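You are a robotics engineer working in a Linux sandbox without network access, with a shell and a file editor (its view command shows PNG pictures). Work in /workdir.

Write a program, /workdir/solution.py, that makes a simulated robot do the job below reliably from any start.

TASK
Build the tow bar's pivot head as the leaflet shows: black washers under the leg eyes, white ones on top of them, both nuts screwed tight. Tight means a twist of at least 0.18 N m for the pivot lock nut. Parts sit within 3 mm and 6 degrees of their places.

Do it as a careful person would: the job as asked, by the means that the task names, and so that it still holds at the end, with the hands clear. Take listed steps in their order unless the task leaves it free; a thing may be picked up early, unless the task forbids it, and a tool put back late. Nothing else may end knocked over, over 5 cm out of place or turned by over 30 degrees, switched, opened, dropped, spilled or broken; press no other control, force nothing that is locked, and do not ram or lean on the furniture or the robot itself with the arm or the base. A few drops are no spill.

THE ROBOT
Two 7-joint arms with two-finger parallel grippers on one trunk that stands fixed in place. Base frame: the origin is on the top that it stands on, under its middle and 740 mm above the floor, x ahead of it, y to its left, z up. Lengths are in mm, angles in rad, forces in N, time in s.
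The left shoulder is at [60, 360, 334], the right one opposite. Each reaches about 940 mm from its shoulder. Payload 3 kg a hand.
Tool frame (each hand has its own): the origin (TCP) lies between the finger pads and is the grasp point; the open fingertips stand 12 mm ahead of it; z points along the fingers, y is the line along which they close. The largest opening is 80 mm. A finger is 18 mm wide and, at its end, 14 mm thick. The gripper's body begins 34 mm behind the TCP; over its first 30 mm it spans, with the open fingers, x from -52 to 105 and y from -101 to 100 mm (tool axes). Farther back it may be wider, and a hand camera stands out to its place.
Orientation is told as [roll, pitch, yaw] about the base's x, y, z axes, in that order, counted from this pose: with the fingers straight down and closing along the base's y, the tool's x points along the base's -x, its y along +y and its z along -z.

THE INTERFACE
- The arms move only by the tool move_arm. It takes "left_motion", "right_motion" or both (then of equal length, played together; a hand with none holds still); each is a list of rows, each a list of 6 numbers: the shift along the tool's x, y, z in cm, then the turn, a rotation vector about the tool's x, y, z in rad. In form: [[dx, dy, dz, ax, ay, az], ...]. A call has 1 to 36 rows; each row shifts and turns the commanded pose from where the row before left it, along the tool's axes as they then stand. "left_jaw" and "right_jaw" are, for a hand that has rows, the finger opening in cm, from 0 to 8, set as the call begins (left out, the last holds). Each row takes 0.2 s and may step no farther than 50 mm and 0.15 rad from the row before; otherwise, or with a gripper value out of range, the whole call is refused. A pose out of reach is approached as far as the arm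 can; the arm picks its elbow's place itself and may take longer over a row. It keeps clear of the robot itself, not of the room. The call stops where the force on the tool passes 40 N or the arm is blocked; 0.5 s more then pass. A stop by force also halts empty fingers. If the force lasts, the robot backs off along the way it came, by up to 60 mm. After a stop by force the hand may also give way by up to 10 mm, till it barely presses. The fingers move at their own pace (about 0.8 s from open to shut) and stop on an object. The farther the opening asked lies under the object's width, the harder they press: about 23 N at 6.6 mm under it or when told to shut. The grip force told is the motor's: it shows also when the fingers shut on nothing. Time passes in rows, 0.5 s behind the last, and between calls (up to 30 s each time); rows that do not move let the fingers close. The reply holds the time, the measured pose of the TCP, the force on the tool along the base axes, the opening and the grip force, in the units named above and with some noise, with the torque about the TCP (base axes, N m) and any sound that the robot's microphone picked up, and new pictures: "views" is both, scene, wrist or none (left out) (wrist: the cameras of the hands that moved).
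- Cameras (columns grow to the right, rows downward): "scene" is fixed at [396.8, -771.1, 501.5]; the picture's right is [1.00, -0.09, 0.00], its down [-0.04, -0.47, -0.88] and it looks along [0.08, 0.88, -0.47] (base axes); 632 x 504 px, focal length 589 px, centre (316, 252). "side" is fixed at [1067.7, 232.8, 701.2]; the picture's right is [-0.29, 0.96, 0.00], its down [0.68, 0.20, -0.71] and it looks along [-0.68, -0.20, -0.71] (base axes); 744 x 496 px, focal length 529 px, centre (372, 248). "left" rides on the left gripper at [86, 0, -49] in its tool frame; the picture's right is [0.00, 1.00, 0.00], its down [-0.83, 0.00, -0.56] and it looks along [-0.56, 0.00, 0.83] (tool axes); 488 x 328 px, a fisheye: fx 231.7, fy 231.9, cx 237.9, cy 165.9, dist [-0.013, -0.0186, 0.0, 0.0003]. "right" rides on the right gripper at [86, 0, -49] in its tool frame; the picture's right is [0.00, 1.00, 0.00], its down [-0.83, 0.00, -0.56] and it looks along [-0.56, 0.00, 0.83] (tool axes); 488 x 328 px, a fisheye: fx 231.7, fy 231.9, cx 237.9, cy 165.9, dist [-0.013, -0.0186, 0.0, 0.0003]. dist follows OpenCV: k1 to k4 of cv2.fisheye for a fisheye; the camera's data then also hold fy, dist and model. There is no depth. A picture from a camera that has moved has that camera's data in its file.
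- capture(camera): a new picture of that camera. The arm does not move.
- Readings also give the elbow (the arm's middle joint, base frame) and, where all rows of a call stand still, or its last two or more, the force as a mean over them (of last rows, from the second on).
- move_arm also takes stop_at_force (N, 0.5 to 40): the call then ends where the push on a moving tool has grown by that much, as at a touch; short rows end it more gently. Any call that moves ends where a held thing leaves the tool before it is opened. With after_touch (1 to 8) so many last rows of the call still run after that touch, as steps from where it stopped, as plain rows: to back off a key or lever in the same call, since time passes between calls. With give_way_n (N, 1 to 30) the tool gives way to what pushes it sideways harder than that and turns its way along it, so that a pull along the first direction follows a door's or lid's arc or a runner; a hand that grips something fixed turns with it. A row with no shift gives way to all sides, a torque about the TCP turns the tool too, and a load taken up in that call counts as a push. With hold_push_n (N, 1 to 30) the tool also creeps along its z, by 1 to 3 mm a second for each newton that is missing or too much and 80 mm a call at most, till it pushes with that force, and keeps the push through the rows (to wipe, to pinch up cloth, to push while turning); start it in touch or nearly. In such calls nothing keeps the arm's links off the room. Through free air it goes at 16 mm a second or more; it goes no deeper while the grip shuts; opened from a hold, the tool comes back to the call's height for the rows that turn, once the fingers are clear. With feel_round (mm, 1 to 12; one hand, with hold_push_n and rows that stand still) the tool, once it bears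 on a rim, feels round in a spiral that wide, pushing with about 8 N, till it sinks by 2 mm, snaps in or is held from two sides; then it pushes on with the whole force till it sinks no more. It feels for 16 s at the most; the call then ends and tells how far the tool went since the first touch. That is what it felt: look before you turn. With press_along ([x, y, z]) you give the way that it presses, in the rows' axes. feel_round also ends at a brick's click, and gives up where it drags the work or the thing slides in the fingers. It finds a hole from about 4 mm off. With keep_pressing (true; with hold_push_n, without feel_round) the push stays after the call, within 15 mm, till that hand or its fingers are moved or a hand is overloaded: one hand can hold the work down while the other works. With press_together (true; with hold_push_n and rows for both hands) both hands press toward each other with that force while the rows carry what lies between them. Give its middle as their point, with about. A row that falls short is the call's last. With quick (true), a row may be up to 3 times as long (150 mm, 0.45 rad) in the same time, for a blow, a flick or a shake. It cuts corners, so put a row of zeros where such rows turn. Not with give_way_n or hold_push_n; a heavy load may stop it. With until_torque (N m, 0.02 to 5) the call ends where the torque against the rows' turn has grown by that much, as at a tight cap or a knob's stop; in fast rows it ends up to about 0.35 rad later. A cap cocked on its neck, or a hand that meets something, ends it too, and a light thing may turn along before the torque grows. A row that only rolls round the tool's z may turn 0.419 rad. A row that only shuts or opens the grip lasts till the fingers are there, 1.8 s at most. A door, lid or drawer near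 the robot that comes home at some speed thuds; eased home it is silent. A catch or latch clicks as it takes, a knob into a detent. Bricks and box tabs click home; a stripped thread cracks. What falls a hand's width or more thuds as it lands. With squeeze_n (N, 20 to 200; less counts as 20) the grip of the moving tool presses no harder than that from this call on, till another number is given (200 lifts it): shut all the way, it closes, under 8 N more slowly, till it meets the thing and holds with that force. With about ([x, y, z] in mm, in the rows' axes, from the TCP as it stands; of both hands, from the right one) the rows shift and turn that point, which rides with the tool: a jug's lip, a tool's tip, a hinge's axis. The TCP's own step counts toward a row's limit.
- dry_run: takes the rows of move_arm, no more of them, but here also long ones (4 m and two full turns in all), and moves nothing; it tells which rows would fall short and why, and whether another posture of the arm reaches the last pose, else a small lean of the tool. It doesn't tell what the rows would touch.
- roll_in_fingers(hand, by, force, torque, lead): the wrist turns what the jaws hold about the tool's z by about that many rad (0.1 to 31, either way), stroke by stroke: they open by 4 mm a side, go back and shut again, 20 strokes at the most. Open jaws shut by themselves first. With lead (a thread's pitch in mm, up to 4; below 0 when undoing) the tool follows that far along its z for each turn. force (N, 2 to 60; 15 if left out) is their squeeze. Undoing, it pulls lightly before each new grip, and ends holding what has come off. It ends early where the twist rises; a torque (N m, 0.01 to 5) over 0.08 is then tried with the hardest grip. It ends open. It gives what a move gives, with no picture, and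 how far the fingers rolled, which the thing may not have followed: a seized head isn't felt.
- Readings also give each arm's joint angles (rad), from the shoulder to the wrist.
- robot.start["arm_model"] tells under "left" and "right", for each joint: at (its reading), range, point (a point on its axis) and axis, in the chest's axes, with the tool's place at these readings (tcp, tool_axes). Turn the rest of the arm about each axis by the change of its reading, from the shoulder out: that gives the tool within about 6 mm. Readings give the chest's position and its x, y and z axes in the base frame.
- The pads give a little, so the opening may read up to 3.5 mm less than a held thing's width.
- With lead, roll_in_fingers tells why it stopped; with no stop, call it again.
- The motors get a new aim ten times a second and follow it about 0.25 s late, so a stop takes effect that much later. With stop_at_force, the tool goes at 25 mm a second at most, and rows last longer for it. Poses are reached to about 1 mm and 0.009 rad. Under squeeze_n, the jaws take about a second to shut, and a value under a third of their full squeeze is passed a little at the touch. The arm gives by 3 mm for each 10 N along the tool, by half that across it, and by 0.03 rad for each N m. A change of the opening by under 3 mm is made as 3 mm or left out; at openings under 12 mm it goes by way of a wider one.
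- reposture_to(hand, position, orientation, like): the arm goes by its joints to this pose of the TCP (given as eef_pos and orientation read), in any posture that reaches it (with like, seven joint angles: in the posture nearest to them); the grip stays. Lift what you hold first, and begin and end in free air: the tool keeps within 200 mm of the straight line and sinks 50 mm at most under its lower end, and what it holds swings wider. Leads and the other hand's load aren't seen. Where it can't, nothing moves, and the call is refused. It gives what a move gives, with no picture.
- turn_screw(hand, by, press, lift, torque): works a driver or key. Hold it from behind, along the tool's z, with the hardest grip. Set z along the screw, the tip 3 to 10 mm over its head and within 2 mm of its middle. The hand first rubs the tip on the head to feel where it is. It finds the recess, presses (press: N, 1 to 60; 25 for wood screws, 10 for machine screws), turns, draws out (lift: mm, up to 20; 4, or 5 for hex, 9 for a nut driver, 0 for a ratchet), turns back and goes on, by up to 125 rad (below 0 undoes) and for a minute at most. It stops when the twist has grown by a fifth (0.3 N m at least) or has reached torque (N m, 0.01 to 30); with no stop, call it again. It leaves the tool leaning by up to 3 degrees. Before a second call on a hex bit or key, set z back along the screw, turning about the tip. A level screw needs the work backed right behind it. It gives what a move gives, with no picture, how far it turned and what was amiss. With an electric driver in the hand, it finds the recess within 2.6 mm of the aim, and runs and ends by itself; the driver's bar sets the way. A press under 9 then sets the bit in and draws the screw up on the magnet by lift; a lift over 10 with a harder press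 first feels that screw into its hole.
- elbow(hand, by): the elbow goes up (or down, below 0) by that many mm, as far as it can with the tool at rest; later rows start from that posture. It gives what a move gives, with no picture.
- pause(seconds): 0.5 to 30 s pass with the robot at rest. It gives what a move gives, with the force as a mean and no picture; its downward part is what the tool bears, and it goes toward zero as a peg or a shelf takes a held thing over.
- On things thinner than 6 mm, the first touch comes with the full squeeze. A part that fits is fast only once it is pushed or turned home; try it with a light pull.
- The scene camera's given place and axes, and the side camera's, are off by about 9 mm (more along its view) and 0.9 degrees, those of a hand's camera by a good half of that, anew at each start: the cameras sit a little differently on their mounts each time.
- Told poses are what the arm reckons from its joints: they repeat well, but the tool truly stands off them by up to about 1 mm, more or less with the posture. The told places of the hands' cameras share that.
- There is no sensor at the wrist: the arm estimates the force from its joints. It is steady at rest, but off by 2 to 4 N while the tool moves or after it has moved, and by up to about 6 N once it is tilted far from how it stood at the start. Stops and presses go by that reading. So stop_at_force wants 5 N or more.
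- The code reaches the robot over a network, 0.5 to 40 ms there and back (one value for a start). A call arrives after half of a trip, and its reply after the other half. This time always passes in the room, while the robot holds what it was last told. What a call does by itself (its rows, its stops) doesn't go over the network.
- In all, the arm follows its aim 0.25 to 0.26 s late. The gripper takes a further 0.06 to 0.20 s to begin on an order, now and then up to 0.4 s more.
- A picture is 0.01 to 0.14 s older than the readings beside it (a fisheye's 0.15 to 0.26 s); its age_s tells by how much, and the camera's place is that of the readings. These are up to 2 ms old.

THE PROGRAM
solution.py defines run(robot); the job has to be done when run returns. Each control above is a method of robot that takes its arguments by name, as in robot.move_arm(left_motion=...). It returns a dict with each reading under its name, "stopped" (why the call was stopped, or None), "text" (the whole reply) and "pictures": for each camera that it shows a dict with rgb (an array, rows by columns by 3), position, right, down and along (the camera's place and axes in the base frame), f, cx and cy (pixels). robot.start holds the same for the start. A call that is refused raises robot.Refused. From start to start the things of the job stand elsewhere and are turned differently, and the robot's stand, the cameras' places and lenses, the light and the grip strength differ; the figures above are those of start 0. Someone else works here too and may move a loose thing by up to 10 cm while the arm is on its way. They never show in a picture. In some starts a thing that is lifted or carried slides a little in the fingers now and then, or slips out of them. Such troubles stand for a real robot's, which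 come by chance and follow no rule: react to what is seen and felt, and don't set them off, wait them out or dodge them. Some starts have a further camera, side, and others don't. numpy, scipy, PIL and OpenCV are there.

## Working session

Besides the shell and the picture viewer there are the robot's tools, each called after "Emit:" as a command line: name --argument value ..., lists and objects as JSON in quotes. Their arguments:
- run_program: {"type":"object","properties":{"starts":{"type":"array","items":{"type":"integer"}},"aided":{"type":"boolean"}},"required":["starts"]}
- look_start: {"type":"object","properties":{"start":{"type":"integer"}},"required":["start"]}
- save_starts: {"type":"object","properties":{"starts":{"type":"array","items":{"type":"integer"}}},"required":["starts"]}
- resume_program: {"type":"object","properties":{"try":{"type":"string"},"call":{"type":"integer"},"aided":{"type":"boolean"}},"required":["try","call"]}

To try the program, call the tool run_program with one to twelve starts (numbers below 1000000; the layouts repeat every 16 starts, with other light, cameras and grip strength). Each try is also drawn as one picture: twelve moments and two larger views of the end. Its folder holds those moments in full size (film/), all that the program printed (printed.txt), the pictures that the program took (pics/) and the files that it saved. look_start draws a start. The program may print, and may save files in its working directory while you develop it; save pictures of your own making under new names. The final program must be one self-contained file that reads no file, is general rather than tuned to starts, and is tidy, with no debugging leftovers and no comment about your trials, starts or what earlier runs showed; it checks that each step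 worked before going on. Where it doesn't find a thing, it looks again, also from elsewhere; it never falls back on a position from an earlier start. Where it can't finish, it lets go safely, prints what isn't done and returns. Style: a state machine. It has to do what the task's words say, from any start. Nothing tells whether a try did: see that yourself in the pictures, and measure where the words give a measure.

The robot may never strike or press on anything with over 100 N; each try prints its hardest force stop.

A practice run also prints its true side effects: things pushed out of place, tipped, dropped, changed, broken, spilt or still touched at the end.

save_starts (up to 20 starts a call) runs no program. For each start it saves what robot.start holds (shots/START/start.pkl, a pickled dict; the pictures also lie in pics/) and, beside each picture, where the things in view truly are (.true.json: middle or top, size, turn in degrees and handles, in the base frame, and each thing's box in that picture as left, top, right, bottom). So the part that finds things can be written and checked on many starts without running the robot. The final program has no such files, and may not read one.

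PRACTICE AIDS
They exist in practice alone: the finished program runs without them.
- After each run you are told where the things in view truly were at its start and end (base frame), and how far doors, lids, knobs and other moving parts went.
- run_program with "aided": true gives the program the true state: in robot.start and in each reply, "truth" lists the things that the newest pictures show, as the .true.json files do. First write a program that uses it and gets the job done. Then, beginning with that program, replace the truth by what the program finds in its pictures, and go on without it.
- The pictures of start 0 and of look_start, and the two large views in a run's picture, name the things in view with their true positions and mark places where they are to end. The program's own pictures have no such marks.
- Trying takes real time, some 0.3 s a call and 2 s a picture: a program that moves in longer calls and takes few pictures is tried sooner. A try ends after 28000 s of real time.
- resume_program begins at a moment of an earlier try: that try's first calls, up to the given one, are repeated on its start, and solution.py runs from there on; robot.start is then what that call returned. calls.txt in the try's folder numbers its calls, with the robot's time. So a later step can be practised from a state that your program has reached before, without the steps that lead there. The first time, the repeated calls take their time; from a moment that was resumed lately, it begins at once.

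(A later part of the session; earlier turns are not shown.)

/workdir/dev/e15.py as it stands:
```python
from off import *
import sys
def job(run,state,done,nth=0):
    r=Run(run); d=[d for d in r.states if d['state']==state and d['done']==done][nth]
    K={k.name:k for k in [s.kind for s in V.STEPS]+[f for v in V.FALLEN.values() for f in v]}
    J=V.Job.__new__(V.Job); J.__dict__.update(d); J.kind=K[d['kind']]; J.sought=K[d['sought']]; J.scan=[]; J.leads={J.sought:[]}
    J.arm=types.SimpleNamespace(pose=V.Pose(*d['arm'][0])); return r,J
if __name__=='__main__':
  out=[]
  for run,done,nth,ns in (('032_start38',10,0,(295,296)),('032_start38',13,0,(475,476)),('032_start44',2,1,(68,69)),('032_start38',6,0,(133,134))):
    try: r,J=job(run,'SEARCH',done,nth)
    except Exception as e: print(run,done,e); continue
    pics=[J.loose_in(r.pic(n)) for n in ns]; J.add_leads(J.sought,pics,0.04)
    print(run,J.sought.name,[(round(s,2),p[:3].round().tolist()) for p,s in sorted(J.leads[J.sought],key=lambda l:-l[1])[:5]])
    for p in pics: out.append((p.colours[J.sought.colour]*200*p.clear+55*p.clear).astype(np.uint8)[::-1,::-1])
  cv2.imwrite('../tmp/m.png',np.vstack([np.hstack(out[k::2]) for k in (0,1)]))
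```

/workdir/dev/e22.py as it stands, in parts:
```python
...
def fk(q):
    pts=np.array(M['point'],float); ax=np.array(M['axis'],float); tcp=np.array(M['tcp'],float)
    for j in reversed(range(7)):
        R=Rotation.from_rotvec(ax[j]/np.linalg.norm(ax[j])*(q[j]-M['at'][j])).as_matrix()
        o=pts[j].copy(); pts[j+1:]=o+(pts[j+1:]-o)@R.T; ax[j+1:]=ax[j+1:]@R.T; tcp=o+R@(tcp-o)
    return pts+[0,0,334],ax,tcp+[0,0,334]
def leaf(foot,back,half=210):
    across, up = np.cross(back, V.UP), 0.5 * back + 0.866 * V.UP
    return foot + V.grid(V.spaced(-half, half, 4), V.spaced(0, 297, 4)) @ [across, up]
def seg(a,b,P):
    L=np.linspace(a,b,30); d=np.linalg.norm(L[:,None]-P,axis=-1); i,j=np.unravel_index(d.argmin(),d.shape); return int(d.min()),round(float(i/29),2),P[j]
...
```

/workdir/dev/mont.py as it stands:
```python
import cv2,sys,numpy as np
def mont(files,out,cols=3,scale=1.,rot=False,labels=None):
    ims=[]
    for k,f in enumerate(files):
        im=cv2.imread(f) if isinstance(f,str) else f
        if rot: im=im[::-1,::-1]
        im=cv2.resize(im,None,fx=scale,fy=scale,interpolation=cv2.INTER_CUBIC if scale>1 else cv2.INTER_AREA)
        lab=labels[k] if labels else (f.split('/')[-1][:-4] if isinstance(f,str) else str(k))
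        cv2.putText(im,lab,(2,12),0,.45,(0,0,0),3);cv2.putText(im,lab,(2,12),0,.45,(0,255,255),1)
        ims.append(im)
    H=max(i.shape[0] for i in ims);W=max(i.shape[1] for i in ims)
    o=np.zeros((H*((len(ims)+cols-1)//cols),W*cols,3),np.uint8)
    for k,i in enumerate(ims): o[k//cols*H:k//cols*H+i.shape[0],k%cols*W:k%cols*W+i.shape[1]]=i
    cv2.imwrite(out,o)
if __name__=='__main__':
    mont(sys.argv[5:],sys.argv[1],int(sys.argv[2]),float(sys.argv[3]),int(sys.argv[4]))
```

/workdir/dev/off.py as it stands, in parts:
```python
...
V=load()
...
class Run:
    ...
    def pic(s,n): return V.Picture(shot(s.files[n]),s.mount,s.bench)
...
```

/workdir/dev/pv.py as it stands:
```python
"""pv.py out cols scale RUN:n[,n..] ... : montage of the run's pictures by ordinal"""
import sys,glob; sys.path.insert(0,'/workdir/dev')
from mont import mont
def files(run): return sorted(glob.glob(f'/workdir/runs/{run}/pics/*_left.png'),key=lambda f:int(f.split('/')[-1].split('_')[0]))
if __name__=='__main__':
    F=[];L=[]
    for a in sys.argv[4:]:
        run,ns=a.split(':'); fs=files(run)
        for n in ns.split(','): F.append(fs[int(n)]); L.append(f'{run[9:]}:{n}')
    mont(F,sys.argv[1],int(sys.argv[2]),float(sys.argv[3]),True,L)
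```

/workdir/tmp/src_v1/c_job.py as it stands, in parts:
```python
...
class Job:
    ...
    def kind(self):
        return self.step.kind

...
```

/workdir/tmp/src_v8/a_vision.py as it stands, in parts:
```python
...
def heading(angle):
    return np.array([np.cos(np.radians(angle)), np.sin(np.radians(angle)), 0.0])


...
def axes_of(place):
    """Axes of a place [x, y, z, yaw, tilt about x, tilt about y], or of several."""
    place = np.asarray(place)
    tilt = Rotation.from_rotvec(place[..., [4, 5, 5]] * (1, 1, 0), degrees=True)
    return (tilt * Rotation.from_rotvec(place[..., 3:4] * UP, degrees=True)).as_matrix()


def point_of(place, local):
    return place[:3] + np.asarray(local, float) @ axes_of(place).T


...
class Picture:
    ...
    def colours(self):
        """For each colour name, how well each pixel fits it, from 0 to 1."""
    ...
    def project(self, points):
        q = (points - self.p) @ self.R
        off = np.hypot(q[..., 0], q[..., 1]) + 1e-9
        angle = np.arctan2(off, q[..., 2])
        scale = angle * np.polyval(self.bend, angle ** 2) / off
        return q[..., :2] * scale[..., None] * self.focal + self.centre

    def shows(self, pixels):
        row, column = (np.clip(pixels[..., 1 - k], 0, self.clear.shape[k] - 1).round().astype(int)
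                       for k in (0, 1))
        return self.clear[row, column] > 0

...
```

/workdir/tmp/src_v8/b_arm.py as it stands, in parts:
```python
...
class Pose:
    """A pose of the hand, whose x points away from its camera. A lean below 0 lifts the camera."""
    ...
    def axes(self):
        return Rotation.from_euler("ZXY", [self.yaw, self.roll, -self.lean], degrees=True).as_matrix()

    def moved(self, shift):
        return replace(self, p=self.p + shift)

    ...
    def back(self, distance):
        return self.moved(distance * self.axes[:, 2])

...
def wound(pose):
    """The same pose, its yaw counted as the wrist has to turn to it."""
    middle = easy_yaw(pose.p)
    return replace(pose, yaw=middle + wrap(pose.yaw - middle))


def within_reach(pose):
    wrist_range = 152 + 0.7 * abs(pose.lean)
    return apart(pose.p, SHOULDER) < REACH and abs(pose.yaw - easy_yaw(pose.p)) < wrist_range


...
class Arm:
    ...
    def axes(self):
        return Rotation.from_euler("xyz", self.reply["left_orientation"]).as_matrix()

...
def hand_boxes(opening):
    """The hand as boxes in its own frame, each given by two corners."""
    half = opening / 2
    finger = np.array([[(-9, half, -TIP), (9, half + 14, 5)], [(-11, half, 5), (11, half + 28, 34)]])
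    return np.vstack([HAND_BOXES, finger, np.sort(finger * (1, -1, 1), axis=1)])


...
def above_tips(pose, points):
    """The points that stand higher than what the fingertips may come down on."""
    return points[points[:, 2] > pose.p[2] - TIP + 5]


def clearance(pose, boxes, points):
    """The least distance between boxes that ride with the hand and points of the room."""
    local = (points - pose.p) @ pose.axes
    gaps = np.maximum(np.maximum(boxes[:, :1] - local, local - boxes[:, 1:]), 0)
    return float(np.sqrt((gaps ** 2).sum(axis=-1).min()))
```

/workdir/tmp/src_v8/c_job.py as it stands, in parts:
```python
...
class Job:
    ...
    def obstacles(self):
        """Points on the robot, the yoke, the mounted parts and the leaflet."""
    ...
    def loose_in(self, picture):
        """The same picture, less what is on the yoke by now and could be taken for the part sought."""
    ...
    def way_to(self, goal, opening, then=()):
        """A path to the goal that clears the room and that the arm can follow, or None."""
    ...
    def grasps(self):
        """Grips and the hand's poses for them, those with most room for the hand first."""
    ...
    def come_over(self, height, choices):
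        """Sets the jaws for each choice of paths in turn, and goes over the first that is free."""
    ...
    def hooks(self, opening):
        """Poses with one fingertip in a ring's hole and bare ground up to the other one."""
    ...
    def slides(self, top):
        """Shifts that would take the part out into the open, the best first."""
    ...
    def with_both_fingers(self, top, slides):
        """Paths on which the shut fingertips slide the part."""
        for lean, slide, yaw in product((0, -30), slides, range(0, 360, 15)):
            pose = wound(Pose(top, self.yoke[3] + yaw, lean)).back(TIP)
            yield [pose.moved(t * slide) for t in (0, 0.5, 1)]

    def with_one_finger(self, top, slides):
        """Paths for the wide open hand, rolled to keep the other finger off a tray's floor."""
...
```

```bash
cd /workdir; grep -H "!!\|key" runs/050*/log.txt | grep -v "torque grew" | cut -c6-200; n=$(grep -n "CHOOSE 11" runs/050_start121/log.txt | head -1 | cut -d: -f1); sed -n "$n,$((n+70))p" runs/050_start121/log.txt | cut -c1-200
```

```text
050_start120/log.txt:  !! 335 move_arm stopped in row 9 (left hand): the force on the tool passed its limit at 40 N (the readings are from after the stop); the commanded pose is now the measured 
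050_start120/log.txt:  !! 336 move_arm stopped in row 1 (left hand): the force on the tool passed its limit at 40 N (the readings are from after the stop); the commanded pose is now the measured 
050_start120/log.txt:  !! 359 move_arm stopped in row 1 (left hand): the force on the tool passed its limit at 40 N (the readings are from after the stop); the commanded pose is now the measured 
050_start121/log.txt:  !! 47 move_arm stopped in row 17 (left hand): the held thing left the tool; the commanded pose is now the measured one
050_start121/log.txt:  !! 675 move_arm stopped in row 36 (left hand): the held thing left the tool; the commanded pose is now the measured one
050_start122/log.txt:  key left hand out of reach, approached as far as the arm can row 20 (row 20: joint 3 at its end (1 is at the shoulder); short by 2.0 mm and 0.07 rad)
050_start122/log.txt:  !! 446 left hand out of reach, approached as far as the arm can: row 20 (row 20: joint 3 at its end (1 is at the shoulder); short by 2.0 mm and 0.07 rad) [338.9 -335.5 109.
050_start125/log.txt:  !! 348 move_arm stopped in row 2 (left hand): the held thing left the tool; the commanded pose is now the measured one
050_start125/log.txt:  !! 365 the left forearm leant on something, up to 4 N [297.7 72.6 15.2] [-49.0 118.1 524.0]
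050_start126/log.txt:  !! 214 move_arm stopped in row 5 (left hand): the held thing left the tool; the commanded pose is now the measured one
050_start126/log.txt:  !! 297 move_arm stopped in row 6 (left hand): the held thing left the tool; the commanded pose is now the measured one
050_start127/log.txt:  !! 155 move_arm stopped in row 6 (left hand): the held thing left the tool; the commanded pose is now the measured one
050_start127/log.txt:  !! 155 heard: thud
050_start134/log.txt:  !! 339 move_arm stopped in row 8 (left hand): the force on the tool passed its limit at 40 N (the readings are from after the stop); the commanded pose is now the measured 
050_start134/log.txt:  !! 826 move_arm stopped in row 31 (left hand): the held thing left the tool; the commanded pose is now the measured one
050_start134/log.txt:  !! 826 heard: thud
050_start134/log.txt:  !! 1037 move_arm stopped in row 3 (left hand): the held thing left the tool; the commanded pose is now the measured one
CHOOSE 11 t=738 #660
bolt washer [(0.75, 493, -175), (0.54, 494, -175), (0.52, 494, -175)]
INSPECT 11 t=738 #660
  lt washer [493.6 -174.8 1.2 0.0] 1.92 leaning [493.6 -174.9 1.1 0.0 -0.8 -0.3] 1.94 pic115
GRASP 11 t=742 #664
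  above [493.0 -175.5 9.5] -225.00 0 moved [0.2 0.8 0.0 0.0 0.0 0.0] 0.68 pic116
  down [0.3 -0.1 4.4] True [0.9 0.3 1.2]
  gripped 28.50 17.70 [0.4 0.1 -13.9 -135.4 -0.4 -0.3]
CARRY 11 t=756 #673
  !! 675 move_arm stopped in row 36 (left hand): the held thing left the tool; the commanded pose is now the measured one
SET_DOWN 11 t=764 #675
RECOVER 11 t=764 #675
  recover [368.7 -112.9 114.1] 23.10 stopped in row 36 (left hand): the held thing left the tool; the commanded pose is now the measured one
SEARCH 11 t=768 #677
  looked about pic118
CHOOSE 11 t=772 #682
bolt washer [(0.44, 725, 132), (0.35, 674, 206), (0.3, 718, 149)]
INSPECT 11 t=772 #682
  lt washer [712.8 141.8 17.8 0.0] 0.68 leaning [717.1 141.7 10.9 0.0 10.1 -6.8] 0.75 pic120
INSPECT 11 t=778 #686
  lt washer [715.0 142.9 11.5 0.0] 0.78 leaning [715.6 139.8 13.4 0.0 -6.2 14.0] 0.73 pic122
INSPECT 11 t=783 #690
  lt washer [715.2 142.4 13.8 0.0] 0.74 leaning [714.1 142.2 15.9 0.0 5.1 7.0] 0.80 pic124
CHOOSE 11 t=788 #694
bolt washer [(0.35, 674, 206), (0.26, 667, 211), (0.24, 662, 201)]
INSPECT 11 t=788 #694
  lt washer [661.3 195.2 13.8 0.0] 0.73 leaning [664.7 192.6 9.0 0.0 7.0 -9.7] 0.77 pic126
INSPECT 11 t=793 #698
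  lt washer [661.8 197.2 5.1 0.0] 0.69 leaning [663.3 201.0 -6.4 0.0 -3.2 -0.4] 0.72 pic128
INSPECT 11 t=798 #702
  lt washer [668.9 193.4 -3.0 0.0] 0.72 leaning [665.0 193.6 10.4 0.0 23.1 -6.6] 0.76 pic130
CHOOSE 11 t=803 #706
bolt washer [(0.19, 328, 31), (0.16, 319, 36), (0.15, 312, -33)]
INSPECT 11 t=803 #706
  nothing there 0.00 pic131
CHOOSE 11 t=807 #708
bolt washer [(0.16, 318, -35), (0.15, 312, -33), (0.15, 329, -15)]
INSPECT 11 t=807 #708
  nothing there 0.00 pic132
CHOOSE 11 t=813 #710
bolt washer [(0.22, 285, 14), (0.15, 329, -15), (0.14, 308, 5)]
INSPECT 11 t=813 #710
  nothing there 0.00 pic133
CHOOSE 11 t=819 #712
bolt washer [(0.15, 329, -15), (0.14, 308, 5), (0.14, 338, -6)]
INSPECT 11 t=819 #712
  nothing there 0.00 pic134
CHOOSE 11 t=826 #714
bolt washer [(0.18, 304, 29), (0.14, 308, 5), (0.14, 292, -11)]
INSPECT 11 t=826 #714
  nothing there 0.00 pic135
CHOOSE 11 t=832 #716
bolt washer [(0.14, 308, 5), (0.14, 292, -11), (0.14, 561, 111)]
INSPECT 11 t=832 #716
  nothing there 0.02 pic136
CHOOSE 11 t=833 #718
bolt washer [(0.14, 292, -11), (0.14, 561, 111), (0.12, 283, -11)]
INSPECT 11 t=833 #718
  nothing there 0.03 pic137
CHOOSE 11 t=835 #720
bolt washer [(0.14, 561, 111), (0.12, 357, -10), (0.12, 357, 22)]
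INSPECT 11 t=835 #720
  nothing there 0.00 pic138
CHOOSE 11 t=840 #722
bolt washer [(0.12, 357, -10), (0.12, 357, 22), (0.11, 346, 9)]
INSPECT 11 t=840 #722
  nothing there 0.00 pic139
CHOOSE 11 t=843 #724
bolt washer [(0.12, 357, 22), (0.1, 218, -294), (0.09, 670, 90)]
SURVEY 11 t=843 #724
CHOOSE 11 t=874 #744
```

```bash
cd /workdir && python3 dev/pv.py tmp/v.png 2 2 050_start121:117,118,131,135; for s in 120 134; do grep -n -B7 -A6 "passed its limit" runs/050_start$s/log.txt | cut -c1-150; done; grep -n -B12 -A3 "leant" runs/050_start125/log.txt | cut -c1-150
```

```text
187-  seated [0.1 0.5 -0.6 0.4 0.7 0.8] 1.28 True
188-CHOOSE 10 t=514 #322
189-bolt washer [(0.68, 235, 84), (0.68, 234, 84), (0.64, 233, 84)]
190-INSPECT 10 t=514 #322
191-  lt washer [234.5 84.3 -0.5 0.0] 1.65 leaning [234.5 84.3 -0.3 0.0 0.5 -2.4] 1.62 pic79
192-GRASP 10 t=527 #327
193-  above [230.5 88.1 11.3] -225.00 14 moved [0.4 0.2 0.0 0.0 0.0 0.0] 0.88 pic80
194:  !! 335 move_arm stopped in row 9 (left hand): the force on the tool passed its limit at 40 N (the readings are from after the stop); the command
195-  down [0.4 -0.2 3.4] True [0.4 -0.5 1.9]
196:  !! 336 move_arm stopped in row 1 (left hand): the force on the tool passed its limit at 40 N (the readings are from after the stop); the command
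197-  gripped 29.20 18.40 [-9.1 0.3 -12.1 -135.2 0.0 14.2]
198-SET_DOWN 10 t=542 #338
199-  bare? [414.1 150.7 0.0] 0.00 pic81
200-  spot [414.1 150.7 0.0] 0 0
201-  set down [414.1 150.7 0.0] [409.5 151.6 13.9] -194.72 14.21 True
202-CHOOSE 10 t=556 #345
203-bolt washer [(1.1, 415, 150), (0.43, 46, -158), (0.35, 47, -156)]
204-INSPECT 10 t=556 #345
205-  lt washer [414.4 149.7 -0.4 0.0] 1.73 leaning [414.0 149.8 -0.9 0.0 1.0 0.7] 1.75 pic83
206-GRASP 10 t=559 #349
207-  above [414.7 149.6 9.5] -150.00 0 moved [0.1 0.5 0.0 0.0 0.0 0.0] 0.97 pic84
208-  down [-0.3 -0.1 2.5] True [1.5 -1.2 3.5]
209:  !! 359 move_arm stopped in row 1 (left hand): the force on the tool passed its limit at 40 N (the readings are from after the stop); the command
210-  gripped 36.10 0.10 [-0.3 0.2 -12.0 150.1 -0.1 0.0]
211-RECOVER 10 t=572 #359
212:  recover [414.4 150.1 12.0] 36.10 stopped in row 1 (left hand): the force on the tool passed its limit at 40 N (the readings are from after the s
213-SEARCH 10 t=575 #361
214-  looked about pic86
215-CHOOSE 10 t=581 #366
216-bolt washer [(0.56, 413, 149), (0.53, 414, 149), (0.43, 46, -158)]
217-INSPECT 10 t=581 #366
218-  lt washer [413.5 149.3 -1.5 0.0] 1.82 leaning [413.3 149.2 -1.8 0.0 0.0 2.4] 1.83 pic88
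190-  seated [0.2 0.9 0.1 0.2 -0.7 0.4] 1.31 True
191-CHOOSE 10 t=529 #326
192-bolt washer [(0.78, 231, 69), (0.77, 232, 68), (0.71, 232, 69)]
193-INSPECT 10 t=529 #326
194-  lt washer [231.9 68.8 0.1 0.0] 1.83 leaning [231.9 68.8 0.1 0.0 -0.0 0.0] 1.83 pic78
195-GRASP 10 t=541 #331
196-  above [227.8 72.9 11.3] -225.00 14 moved [-0.1 -0.0 0.0 0.0 0.0 0.0] 0.86 pic79
197:  !! 339 move_arm stopped in row 8 (left hand): the force on the tool passed its limit at 40 N (the readings are from after the stop); the command
198-  down [-0.3 -0.9 2.9] True [-0.2 1.8 0.0]
199-  gripped 28.60 17.70 [-8.5 -0.7 -12.6 -134.9 0.0 14.0]
200-SET_DOWN 10 t=557 #342
201-  bare? [400.6 147.5 0.0] 0.00 pic80
202-  spot [400.6 147.5 0.0] 0 0
203-  set down [400.6 147.5 0.0] [396.6 148.2 14.4] -195.00 13.98 True
210-  !! 348 move_arm stopped in row 2 (left hand): the held thing left the tool; the commanded pose is now the measured one
211-  gripped 2.90 0.00 [-10.1 -0.2 -12.6 135.0 -0.1 7.3]
212-RECOVER 10 t=557 #348
213-  recover [267.5 72.5 13.8] 2.90 stopped in row 2 (left hand): the held thing left the tool; the commanded pose is now the measured one
214-SEARCH 10 t=561 #350
215-  looked about pic88
216-CHOOSE 10 t=566 #355
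217-bolt washer [(0.64, 283, 89), (0.58, 245, -391), (0.48, 282, 89)]
218-INSPECT 10 t=566 #355
219-  lt washer [283.4 89.3 -0.7 0.0] 1.70 leaning [283.1 89.0 -1.2 0.0 -1.4 1.7] 1.74 pic90
220-GRASP 10 t=570 #359
221-HOOK 10 t=570 #359
222:  !! 365 the left forearm leant on something, up to 4 N [297.7 72.6 15.2] [-49.0 118.1 524.0]
223-  touch [298.0 72.8 15.4] -140.00 -35 29.90 [-0.3 -0.2 -0.2] [-2.2 -1.5 2.7]
224-  shut [-0.3 -0.2 -0.2] [-2.0 -1.7 2.7] 5.00
225-SET_DOWN 10 t=584 #367
```

View /workdir/tmp/v.png

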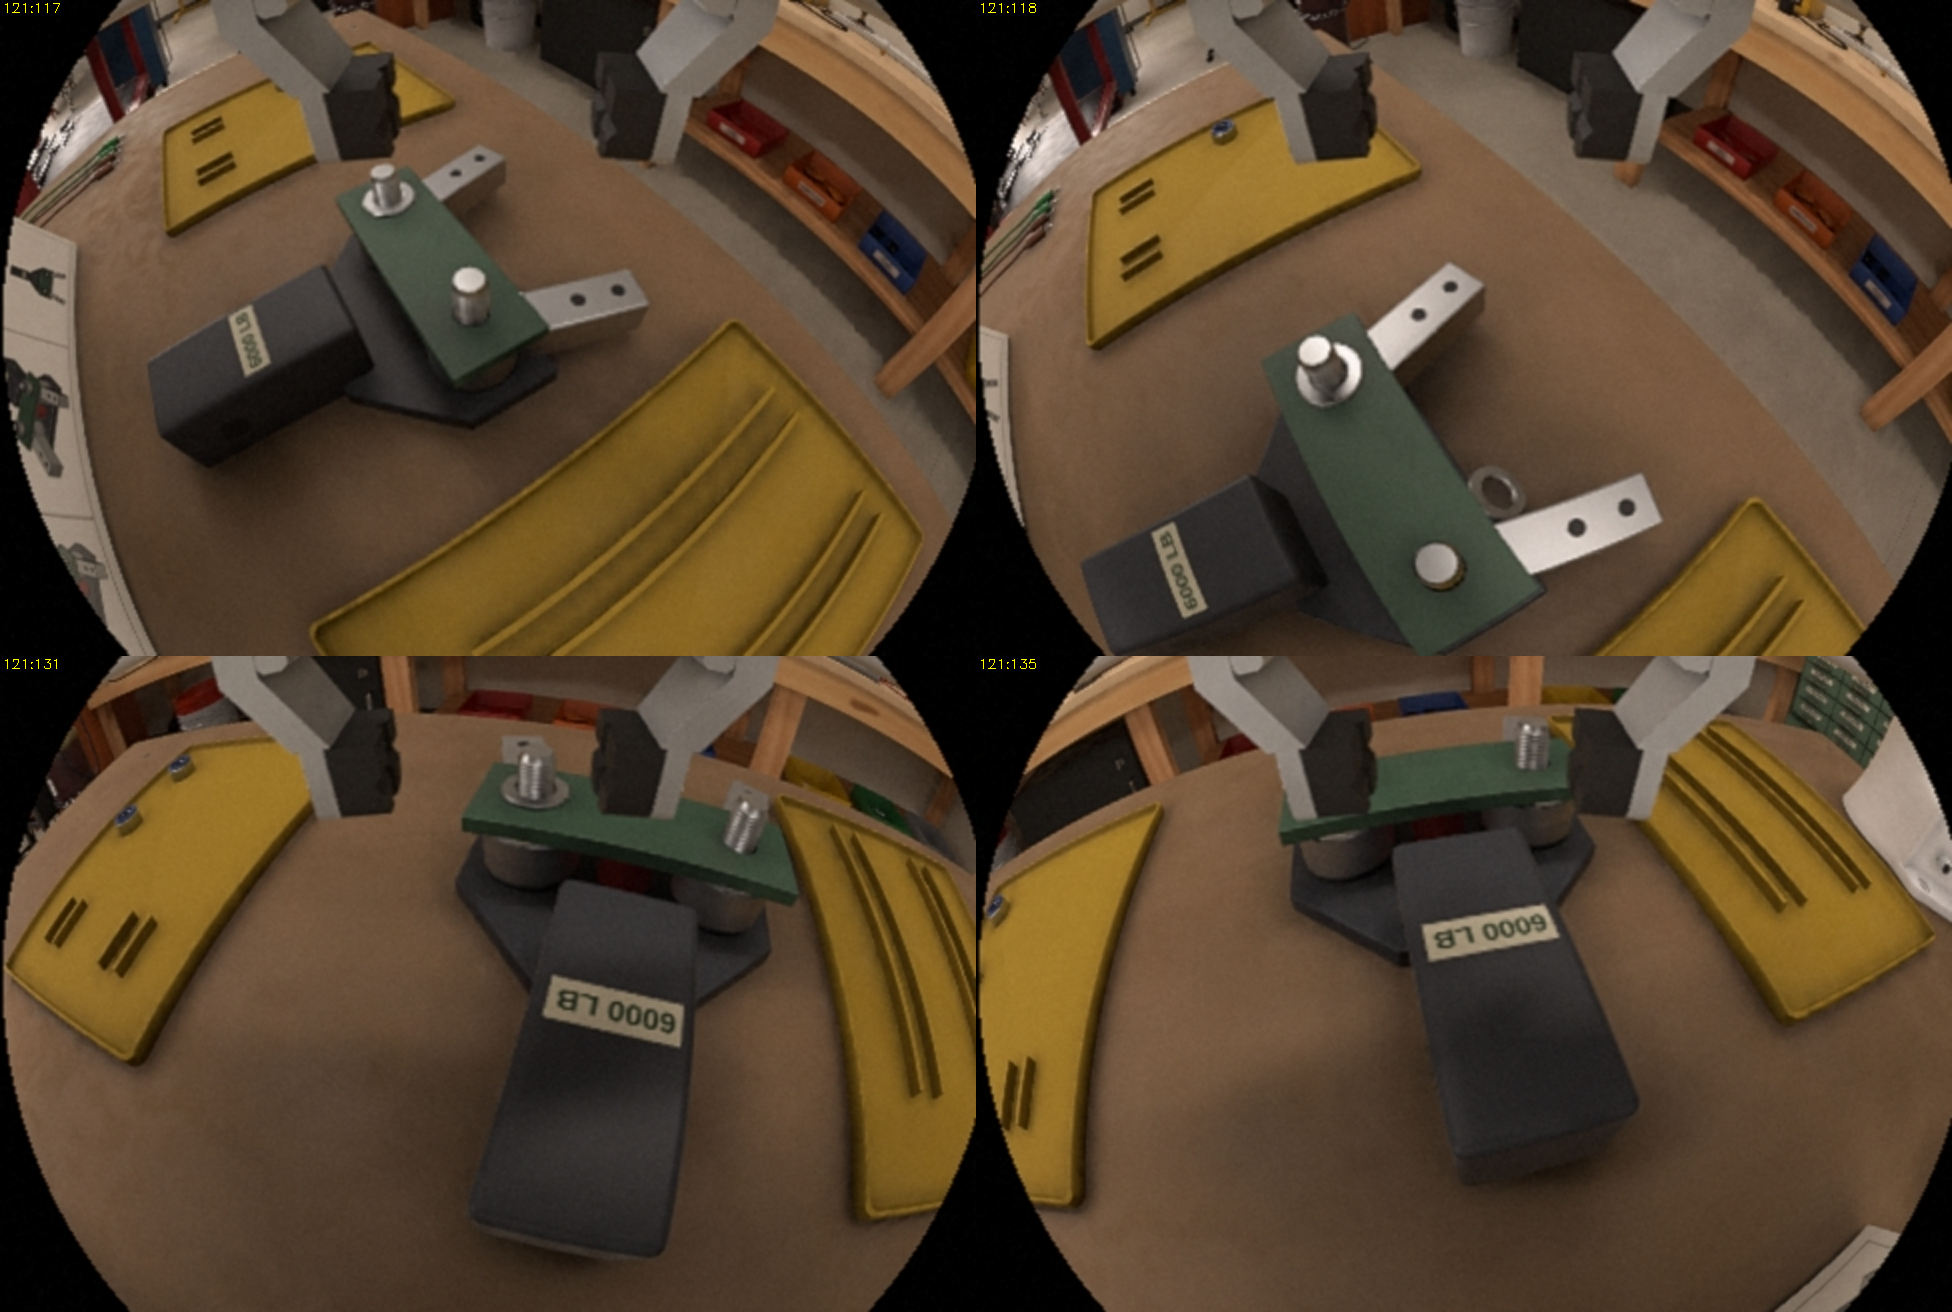

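```bash
cd /workdir/dev && cat > e24.py <<'EOF'
from e22 import *
for run in sorted(glob.glob('/workdir/runs/050*')):
    run=run.split('/')[-1]; T=np.loadtxt(f'/workdir/runs/{run}/trace.txt'); lf=Run(run).first['leaflet']; P=leaf(*lf[:2])[::7]
    rows=[]
    for t in T[1:]:
        p,a,_=fk(t[11:18]); W=p[5]
        rows.append((seg(p[0],p[3],P)[0],seg(W,W-129*a[5],P)[0],t[10]))
    R=np.array(rows); i,j,k=R.argmin(0)
    print(run,'upper',R[i,0],'#',int(T[i+1,0]),T[i+1,2:5],'lobe',R[j,1],'#',int(T[j+1,0]),T[j+1,2:5],'elbow z',R[k,2],'#',int(T[k+1,0]),T[k+1,2:5], 'n<400',(R[:,2]<400).sum())
EOF
python3 e24.py; cat > e25.py <<'EOF'
from e15 import *
r,J=job('050_start121','SEARCH',11)
w=np.array([394,-119,9.])
out=[]
for n in range(117,len(r.files)):
    p=r.pic(n); px=p.project(w)
    if p.shows(px) and np.linalg.norm(p.p-w)<330 and len(out)<24:
        q=J.loose_in(p); x,y=px.round().astype(int); 
        def cut(im): return cv2.resize(np.pad(im,((40,40),(40,40))+((0,0),)*(im.ndim-2))[y:y+80,x:x+80][::-1,::-1],None,fx=2,fy=2)
        im=np.vstack([cut(np.clip(p.rgb[...,::-1]*1.5,0,255).astype(np.uint8))]+[np.dstack([cut((m*200*q.clear+55*q.clear).astype(np.uint8))]*3) for m in (q.colours['grey'],)])
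        cv2.putText(im,str(n),(2,12),0,0.45,(0,255,255)); out.append(im)
while len(out)%12: out.append(out[0]*0)
cv2.imwrite('../tmp/v.png',np.vstack([np.hstack(out[k:k+12]) for k in range(0,len(out),12)]))
EOF
python3 e25.py
```

```text
050_start120 upper 121.0 # 181 [657. 149.  80.] lobe 61.0 # 327 [240.  67.  66.] elbow z 446.9 # 161 [ 289. -280.   22.] n<400 0
050_start121 upper 94.0 # 567 [567. -62.  16.] lobe 121.0 # 1063 [245.   8. 120.] elbow z 384.0 # 567 [567. -62.  16.] n<400 8
050_start122 upper 79.0 # 446 [ 339. -336.  110.] lobe 70.0 # 1172 [126. -74.  12.] elbow z 339.0 # 446 [ 339. -336.  110.] n<400 1
050_start123 upper 92.0 # 379 [ 293. -366.   12.] lobe 148.0 # 74 [193. -43.  38.] elbow z 370.1 # 379 [ 293. -366.   12.] n<400 9
050_start124 upper 97.0 # 610 [ 197. -378.   15.] lobe 129.0 # 328 [195.  30.  66.] elbow z 377.9 # 610 [ 197. -378.   15.] n<400 7
050_start125 upper 82.0 # 1314 [ 244. -368.   16.] lobe 55.0 # 365 [298.  73.  15.] elbow z 345.2 # 1314 [ 244. -368.   16.] n<400 6
050_start126 upper 111.0 # 394 [528. -89.  12.] lobe 99.0 # 438 [  68. -116.   13.] elbow z 425.0 # 394 [528. -89.  12.] n<400 0
050_start127 upper 98.0 # 919 [ 237. -396.   15.] lobe 175.0 # 69 [219. -63.  38.] elbow z 378.9 # 919 [ 237. -396.   15.] n<400 9
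050_start129 upper 106.0 # 609 [748. 176.  22.] lobe 138.0 # 43 [157. -84.  36.] elbow z 417.1 # 609 [748. 176.  22.] n<400 0
050_start130 upper 103.0 # 615 [749. 178.  22.] lobe 97.0 # 388 [228.  45.  99.] elbow z 401.1 # 384 [ 385. -304.   19.] n<400 0
050_start132 upper 104.0 # 179 [588. -78.  12.] lobe 179.0 # 354 [412. 180.  12.] elbow z 409.2 # 179 [588. -78.  12.] n<400 0
050_start134 upper 100.0 # 821 [ 125. -237.   17.] lobe 72.0 # 331 [239.  53.  66.] elbow z 402.0 # 821 [ 125. -237.   17.] n<400 0
```

View /workdir/tmp/v.png

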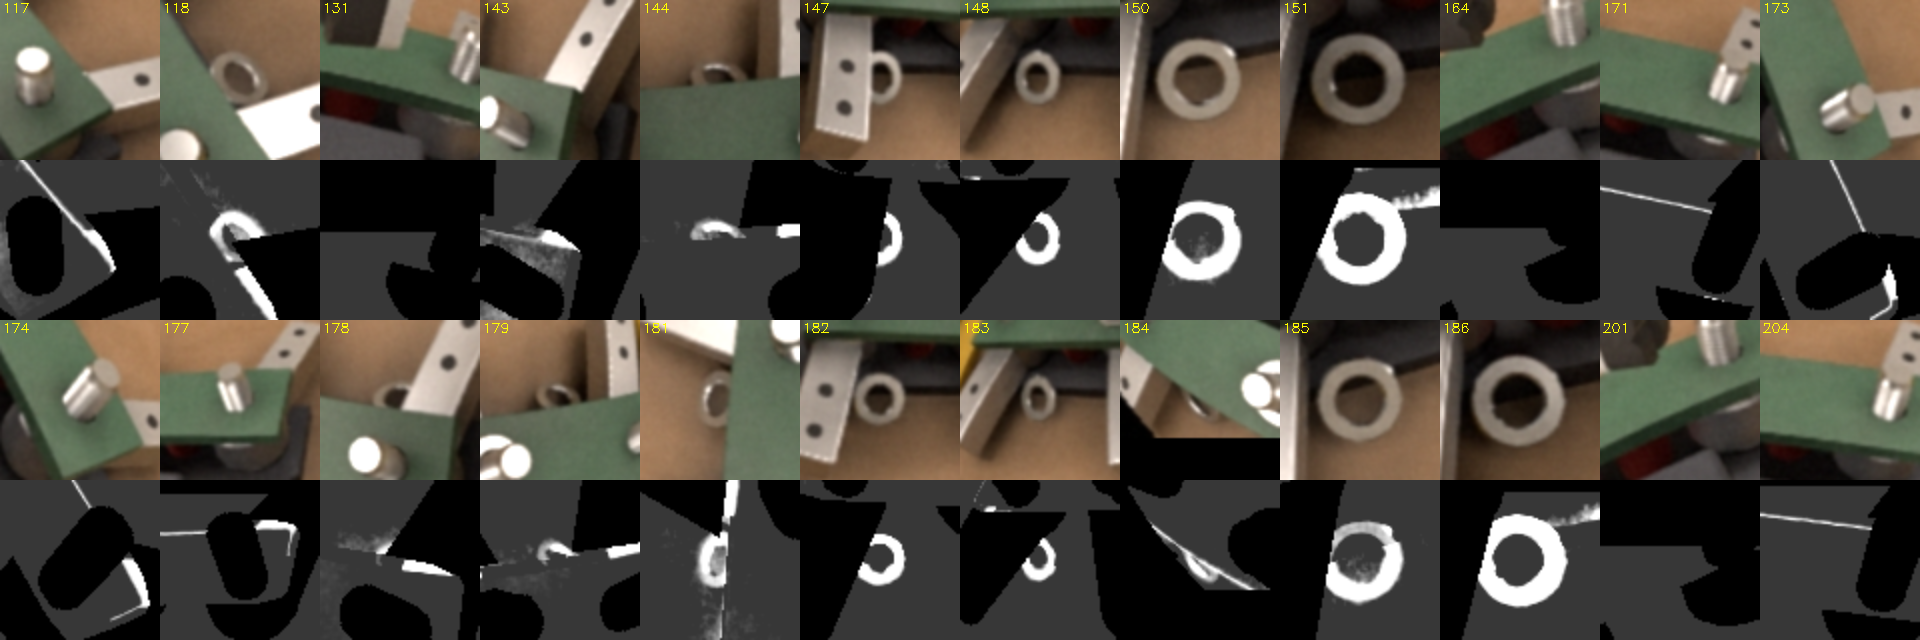

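```bash
cd /workdir && grep -n -B3 -A14 "pic151\|pic186" runs/050_start121/log.txt | cut -c1-170
```

```text
358-CHOOSE 11 t=874 #744
359-bolt washer [(0.57, 394, -119), (0.27, 719, 138), (0.22, 720, 135)]
360-INSPECT 11 t=874 #744
361:  lt washer [394.6 -120.0 10.4 0.0] 1.22 leaning [394.0 -119.0 7.5 0.0 14.6 7.1] 1.42 pic151
362-GRASP 11 t=880 #748
363-HOOK 11 t=880 #748
364-NUDGE 11 t=884 #750
365-CHOOSE 11 t=889 #752
366-bolt washer [(0.27, 719, 138), (0.22, 720, 135), (0.2, 667, 192)]
367-INSPECT 11 t=889 #752
368-  lt washer [713.0 138.2 12.3 0.0] 0.66 leaning [714.8 140.4 13.0 0.0 -17.0 -22.6] 0.72 pic153
369-INSPECT 11 t=897 #756
370-  lt washer [716.8 136.4 4.9 0.0] 0.65 leaning [716.0 137.7 6.9 0.0 4.9 2.0] 0.69 pic155
371-INSPECT 11 t=902 #760
372-  lt washer [708.9 131.5 -8.7 0.0] 0.60 leaning [716.8 142.3 13.3 0.0 5.4 -11.6] 0.76 pic157
373-CHOOSE 11 t=907 #764
374-bolt washer [(0.22, 649, 194), (0.2, 667, 192), (0.18, 673, 185)]
375-INSPECT 11 t=907 #764
--
412-CHOOSE 11 t=1002 #818
413-bolt washer [(0.37, 394, -119), (0.36, 662, 211), (0.35, 663, 211)]
414-INSPECT 11 t=1002 #818
415:  lt washer [395.0 -120.4 11.9 0.0] 1.14 leaning [394.3 -119.3 8.8 0.0 16.6 11.6] 1.53 pic186
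416-GRASP 11 t=1009 #822
417-HOOK 11 t=1009 #822
418-NUDGE 11 t=1014 #824
419-CHOOSE 11 t=1019 #826
420-bolt washer [(0.36, 662, 211), (0.35, 663, 211), (0.34, 663, 210)]
421-INSPECT 11 t=1019 #826
422-  lt washer [661.1 198.4 -4.3 0.0] 0.64 leaning [661.2 197.3 -2.7 0.0 -6.8 2.7] 0.66 pic188
423-CHOOSE 11 t=1033 #831
424-bolt washer [(0.34, 730, 149), (0.3, 716, 148), (0.29, 725, 147)]
425-INSPECT 11 t=1033 #831
426-  lt washer [713.6 142.0 12.7 0.0] 0.76 leaning [714.7 142.7 10.3 0.0 0.7 -17.9] 0.78 pic190
427-INSPECT 11 t=1037 #835
428-  lt washer [711.7 140.6 11.4 0.0] 0.72 leaning [705.3 139.9 -7.2 0.0 -0.0 -2.6] 0.73 pic192
429-INSPECT 11 t=1048 #840
```

```bash
cd /workdir/dev && cat > e26.py <<'EOF'
"""dead zones round the assembled yoke for a flat part"""
from e15 import *
from multiprocessing import Pool
done=int(sys.argv[1]); kind=getattr(V,sys.argv[2]); 
r,J=job('050_start121','GRASP',11); J.done=done; J.kind=J.sought=kind; J.tries=V.Counter(); J.held=None; J.leg=None
class Arm:
    pose=V.Pose(np.array([450,-150,150.]),-90); width=40
    def can_go(s,p): return True
    def take_place(s): pass
    def set_jaws(s,w): s.width=w
    def move(s,*a,**k): return True
J.arm=Arm(); J.close_ups=[]
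room=J.obstacles(); J.obstacles=lambda:room
low=V.point_of(J.yoke,V.YOKE_POINTS)
def clutter(p,patches):
    patches=np.asarray(patches); d=np.linalg.norm(patches[...,None,:2]-low[:,:2],axis=-1).min(-1); return (d<7).mean(-1)
V.clutter=clutter; V.crowding=lambda *a:0
plate=np.array(V.YOKE_PLATE,np.float32)
def test(xy):
    x,y=xy; z=0
    d=cv2.pointPolygonTest(plate,(float(x),float(y)),True)
    if abs(x)<25+kind.radius and 49-kind.radius<y<165+kind.radius: return '#'
    if d>-kind.radius+1:
        if d<0: return '+'
        z=12
        if done>1 and min(np.hypot(x-b,y)-rr for b,rr in ((46,23),(-46,23),(0,13)))<kind.radius: return '#'
    J.part=np.array([*V.point_of(J.yoke,(x,y,z)),0,0,0.]); 
    for g,pose in J.grasps():
        up=V.UP if kind.thin else pose.axes[:,2]
        if J.way_to(pose.back(35),g.width+11,[pose.moved(28*up),pose.moved(max(-kind.tips,0)*V.UP)]): return '.'
    if kind.thin and J.come_over(25,{30:J.hooks(30),80:J.hooks(80)}): return 'h'
    top=V.point_of(J.part,(0,0,kind.height)); sl=J.slides(top)
    if J.come_over(20,{1:J.with_both_fingers(top,sl[:8])}): return 'n'
    if J.come_over(20,{80:J.with_one_finger(top,sl[:12])}): return '1'
    return 'X'
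if __name__=='__main__':
  xs=range(0,141,10); ys=range(190,-121,-10)
  with Pool(8) as P: R=P.map(test,[(-x,y) for y in ys for x in xs],chunksize=1)
  for i,y in enumerate(ys): print(f'{y:5d}',' '.join(R[i*len(xs):(i+1)*len(xs)]))
  print(V.Counter(R))
EOF
nproc; time OMP_NUM_THREADS=1 python3 e26.py 11 WASHER
```

```text
2
  190 1 X h h h . . . . . . . . . .
  180 1 X 1 h . . . . . . . . . . .
  170 # # # # . . . . . . . . . . .
  160 # # # # . . . . . . . . . . .
  150 # # # # . . . . . . . . . . .
  140 # # # # . . . . . . . . . . .
  130 # # # # . . . . . . . . . . .
  120 # # # # h . . . . . . . . . .
  110 # # # # h . . . . . . . . . .
  100 # # # # h . . . . . . . . . .
   90 # # # # h . . . . . . . . . .
   80 # # # # h . . . . . . . . . .
   70 # # # # + . h . . . . . . . .
   60 # # # # X + h . . . . . . . .
   50 # # # # X h + . . . . . . . .
   40 # # # # X 1 h + . . . . . . .
   30 X X X # # # # X + . . . . . .
   20 # # # # # # # # + + . . . . .
   10 # # # # # # # # + + . . . . .
    0 # # # # # # # # + + . . . . .
  -10 # # # # # # # # + + . . . . .
  -20 # # # # # # # # + + . . . . .
  -30 X 1 1 # # # # X + + . . . . .
  -40 + + + + + + + + + . . . . . .
  -50 1 X h h 1 X X X X h . . . . .
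  -60 . h h h h 1 X . X h . . . . .
  -70 . . h h h 1 X . X . . . . . .
  -80 . . h h h 1 X . . . . . . . .
  -90 . . . . h h . . . . . . . . .
 -100 . . . . . . . . . . . . . . .
 -110 . . . . . . . . . . . . . . .
 -120 . . . . . . . . . . . . . . .
Counter({'.': 289, '#': 104, 'h': 29, '+': 26, 'X': 21, '1': 11})
real	5m38.296s
user	10m41.347s
sys	0m25.431s
```

```bash
cd /workdir/dev && cat > e27.py <<'EOF'
from e15 import *
r,J=job('050_start121','NUDGE',11); room=J.obstacles(); boxes=V.hand_boxes(1)
print((J.part[:3]-J.yoke[:3])@V.axes_of(J.yoke), V.axes_of(J.part)[:,2]@V.axes_of(J.yoke))
top=V.point_of(J.part,(0,0,3))
def best(top,lean,roll,off):
    res=[]
    for yaw in range(0,360,15):
      for a in (range(0,360,45) if off else [0]):
        p=V.wound(V.Pose(top+off*V.heading(J.yoke[3]+a),J.yoke[3]+yaw,lean,roll)).back(V.TIP)
        if V.within_reach(p): res.append((round(V.clearance(p,boxes,V.above_tips(p,room)),1),yaw,a))
    return max(res)
for name,t in (('121',top),('flat -10,-50',V.point_of(J.yoke,(-10,-50,3))),('flat -40,-50',V.point_of(J.yoke,(-40,-50,3))),('plate -40,50',V.point_of(J.yoke,(-40,50,15))),('plate -70,30',V.point_of(J.yoke,(-70,30,15))),('tube end',V.point_of(J.yoke,(-10,180,3))),('under',V.point_of(J.yoke,(-80,-60,3)))):
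    print(name)
    for off in (0,9): print('  ',off,[(lean,best(t,lean,0,off)) for lean in (0,-10,-20,-30,-40,8,16)])
EOF
OMP_NUM_THREADS=1 python3 e27.py
```

```text
[-25.49616262 -39.56665203   7.51889083] [-0.08725617 -0.26591538  0.96003926]
121
   0 [(0, (0.0, 345, 0)), (-10, (0.5, 345, 0)), (-20, (0.0, 345, 0)), (-30, (0.0, 345, 0)), (-40, (0.0, 345, 0)), (8, (0.0, 345, 0)), (16, (0.0, 345, 0))]
   9 [(0, (0.0, 345, 315)), (-10, (0.9, 345, 270)), (-20, (2.7, 285, 315)), (-30, (0.3, 285, 45)), (-40, (0.0, 345, 315)), (8, (0.8, 165, 270)), (16, (4.7, 105, 315))]
flat -10,-50
   0 [(0, (0.0, 345, 0)), (-10, (3.6, 270, 0)), (-20, (0.0, 345, 0)), (-30, (0.0, 345, 0)), (-40, (0.0, 345, 0)), (8, (1.5, 90, 0)), (16, (1.7, 75, 0))]
   9 [(0, (1.2, 90, 270)), (-10, (5.1, 270, 270)), (-20, (1.9, 270, 270)), (-30, (0.0, 345, 315)), (-40, (0.0, 345, 315)), (8, (6.5, 90, 270)), (16, (3.2, 90, 270))]
flat -40,-50
   0 [(0, (0.0, 345, 0)), (-10, (0.0, 345, 0)), (-20, (0.0, 345, 0)), (-30, (0.0, 345, 0)), (-40, (0.0, 345, 0)), (8, (0.0, 345, 0)), (16, (0.0, 345, 0))]
   9 [(0, (0.0, 345, 315)), (-10, (0.0, 345, 315)), (-20, (0.0, 345, 315)), (-30, (0.0, 345, 315)), (-40, (0.0, 345, 315)), (8, (0.0, 345, 315)), (16, (0.0, 345, 315))]
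plate -40,50
   0 [(0, (0.0, 345, 0)), (-10, (0.0, 345, 0)), (-20, (0.0, 345, 0)), (-30, (0.0, 345, 0)), (-40, (3.7, 165, 0)), (8, (0.0, 345, 0)), (16, (0.0, 345, 0))]
   9 [(0, (0.0, 345, 315)), (-10, (1.8, 135, 135)), (-20, (2.8, 150, 180)), (-30, (3.6, 165, 180)), (-40, (8.9, 165, 135)), (8, (1.4, 315, 180)), (16, (3.4, 330, 135))]
plate -70,30
   0 [(0, (0.0, 345, 0)), (-10, (0.0, 345, 0)), (-20, (1.5, 150, 0)), (-30, (9.4, 150, 0)), (-40, (13.9, 150, 0)), (8, (2.1, 285, 0)), (16, (1.9, 315, 0))]
   9 [(0, (0.0, 345, 315)), (-10, (1.2, 75, 90)), (-20, (5.4, 180, 135)), (-30, (14.5, 150, 135)), (-40, (20.2, 150, 180)), (8, (5.5, 315, 135)), (16, (9.9, 330, 135))]
tube end
   0 [(0, (0.0, 345, 0)), (-10, (1.8, 90, 0)), (-20, (6.5, 90, 0)), (-30, (2.0, 90, 0)), (-40, (0.0, 345, 0)), (8, (0.0, 345, 0)), (16, (0.0, 345, 0))]
   9 [(0, (0.0, 345, 315)), (-10, (3.4, 90, 90)), (-20, (9.6, 90, 90)), (-30, (4.5, 90, 315)), (-40, (0.0, 345, 315)), (8, (0.0, 345, 315)), (16, (1.0, 330, 180))]
under
   0 [(0, (0.0, 345, 0)), (-10, (0.0, 345, 0)), (-20, (0.0, 345, 0)), (-30, (3.2, 180, 0)), (-40, (8.8, 180, 0)), (8, (0.0, 345, 0)), (16, (0.0, 345, 0))]
   9 [(0, (0.0, 345, 315)), (-10, (0.0, 345, 315)), (-20, (5.7, 180, 180)), (-30, (11.0, 180, 180)), (-40, (15.7, 180, 180)), (8, (0.0, 345, 315)), (16, (3.4, 0, 180))]
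```

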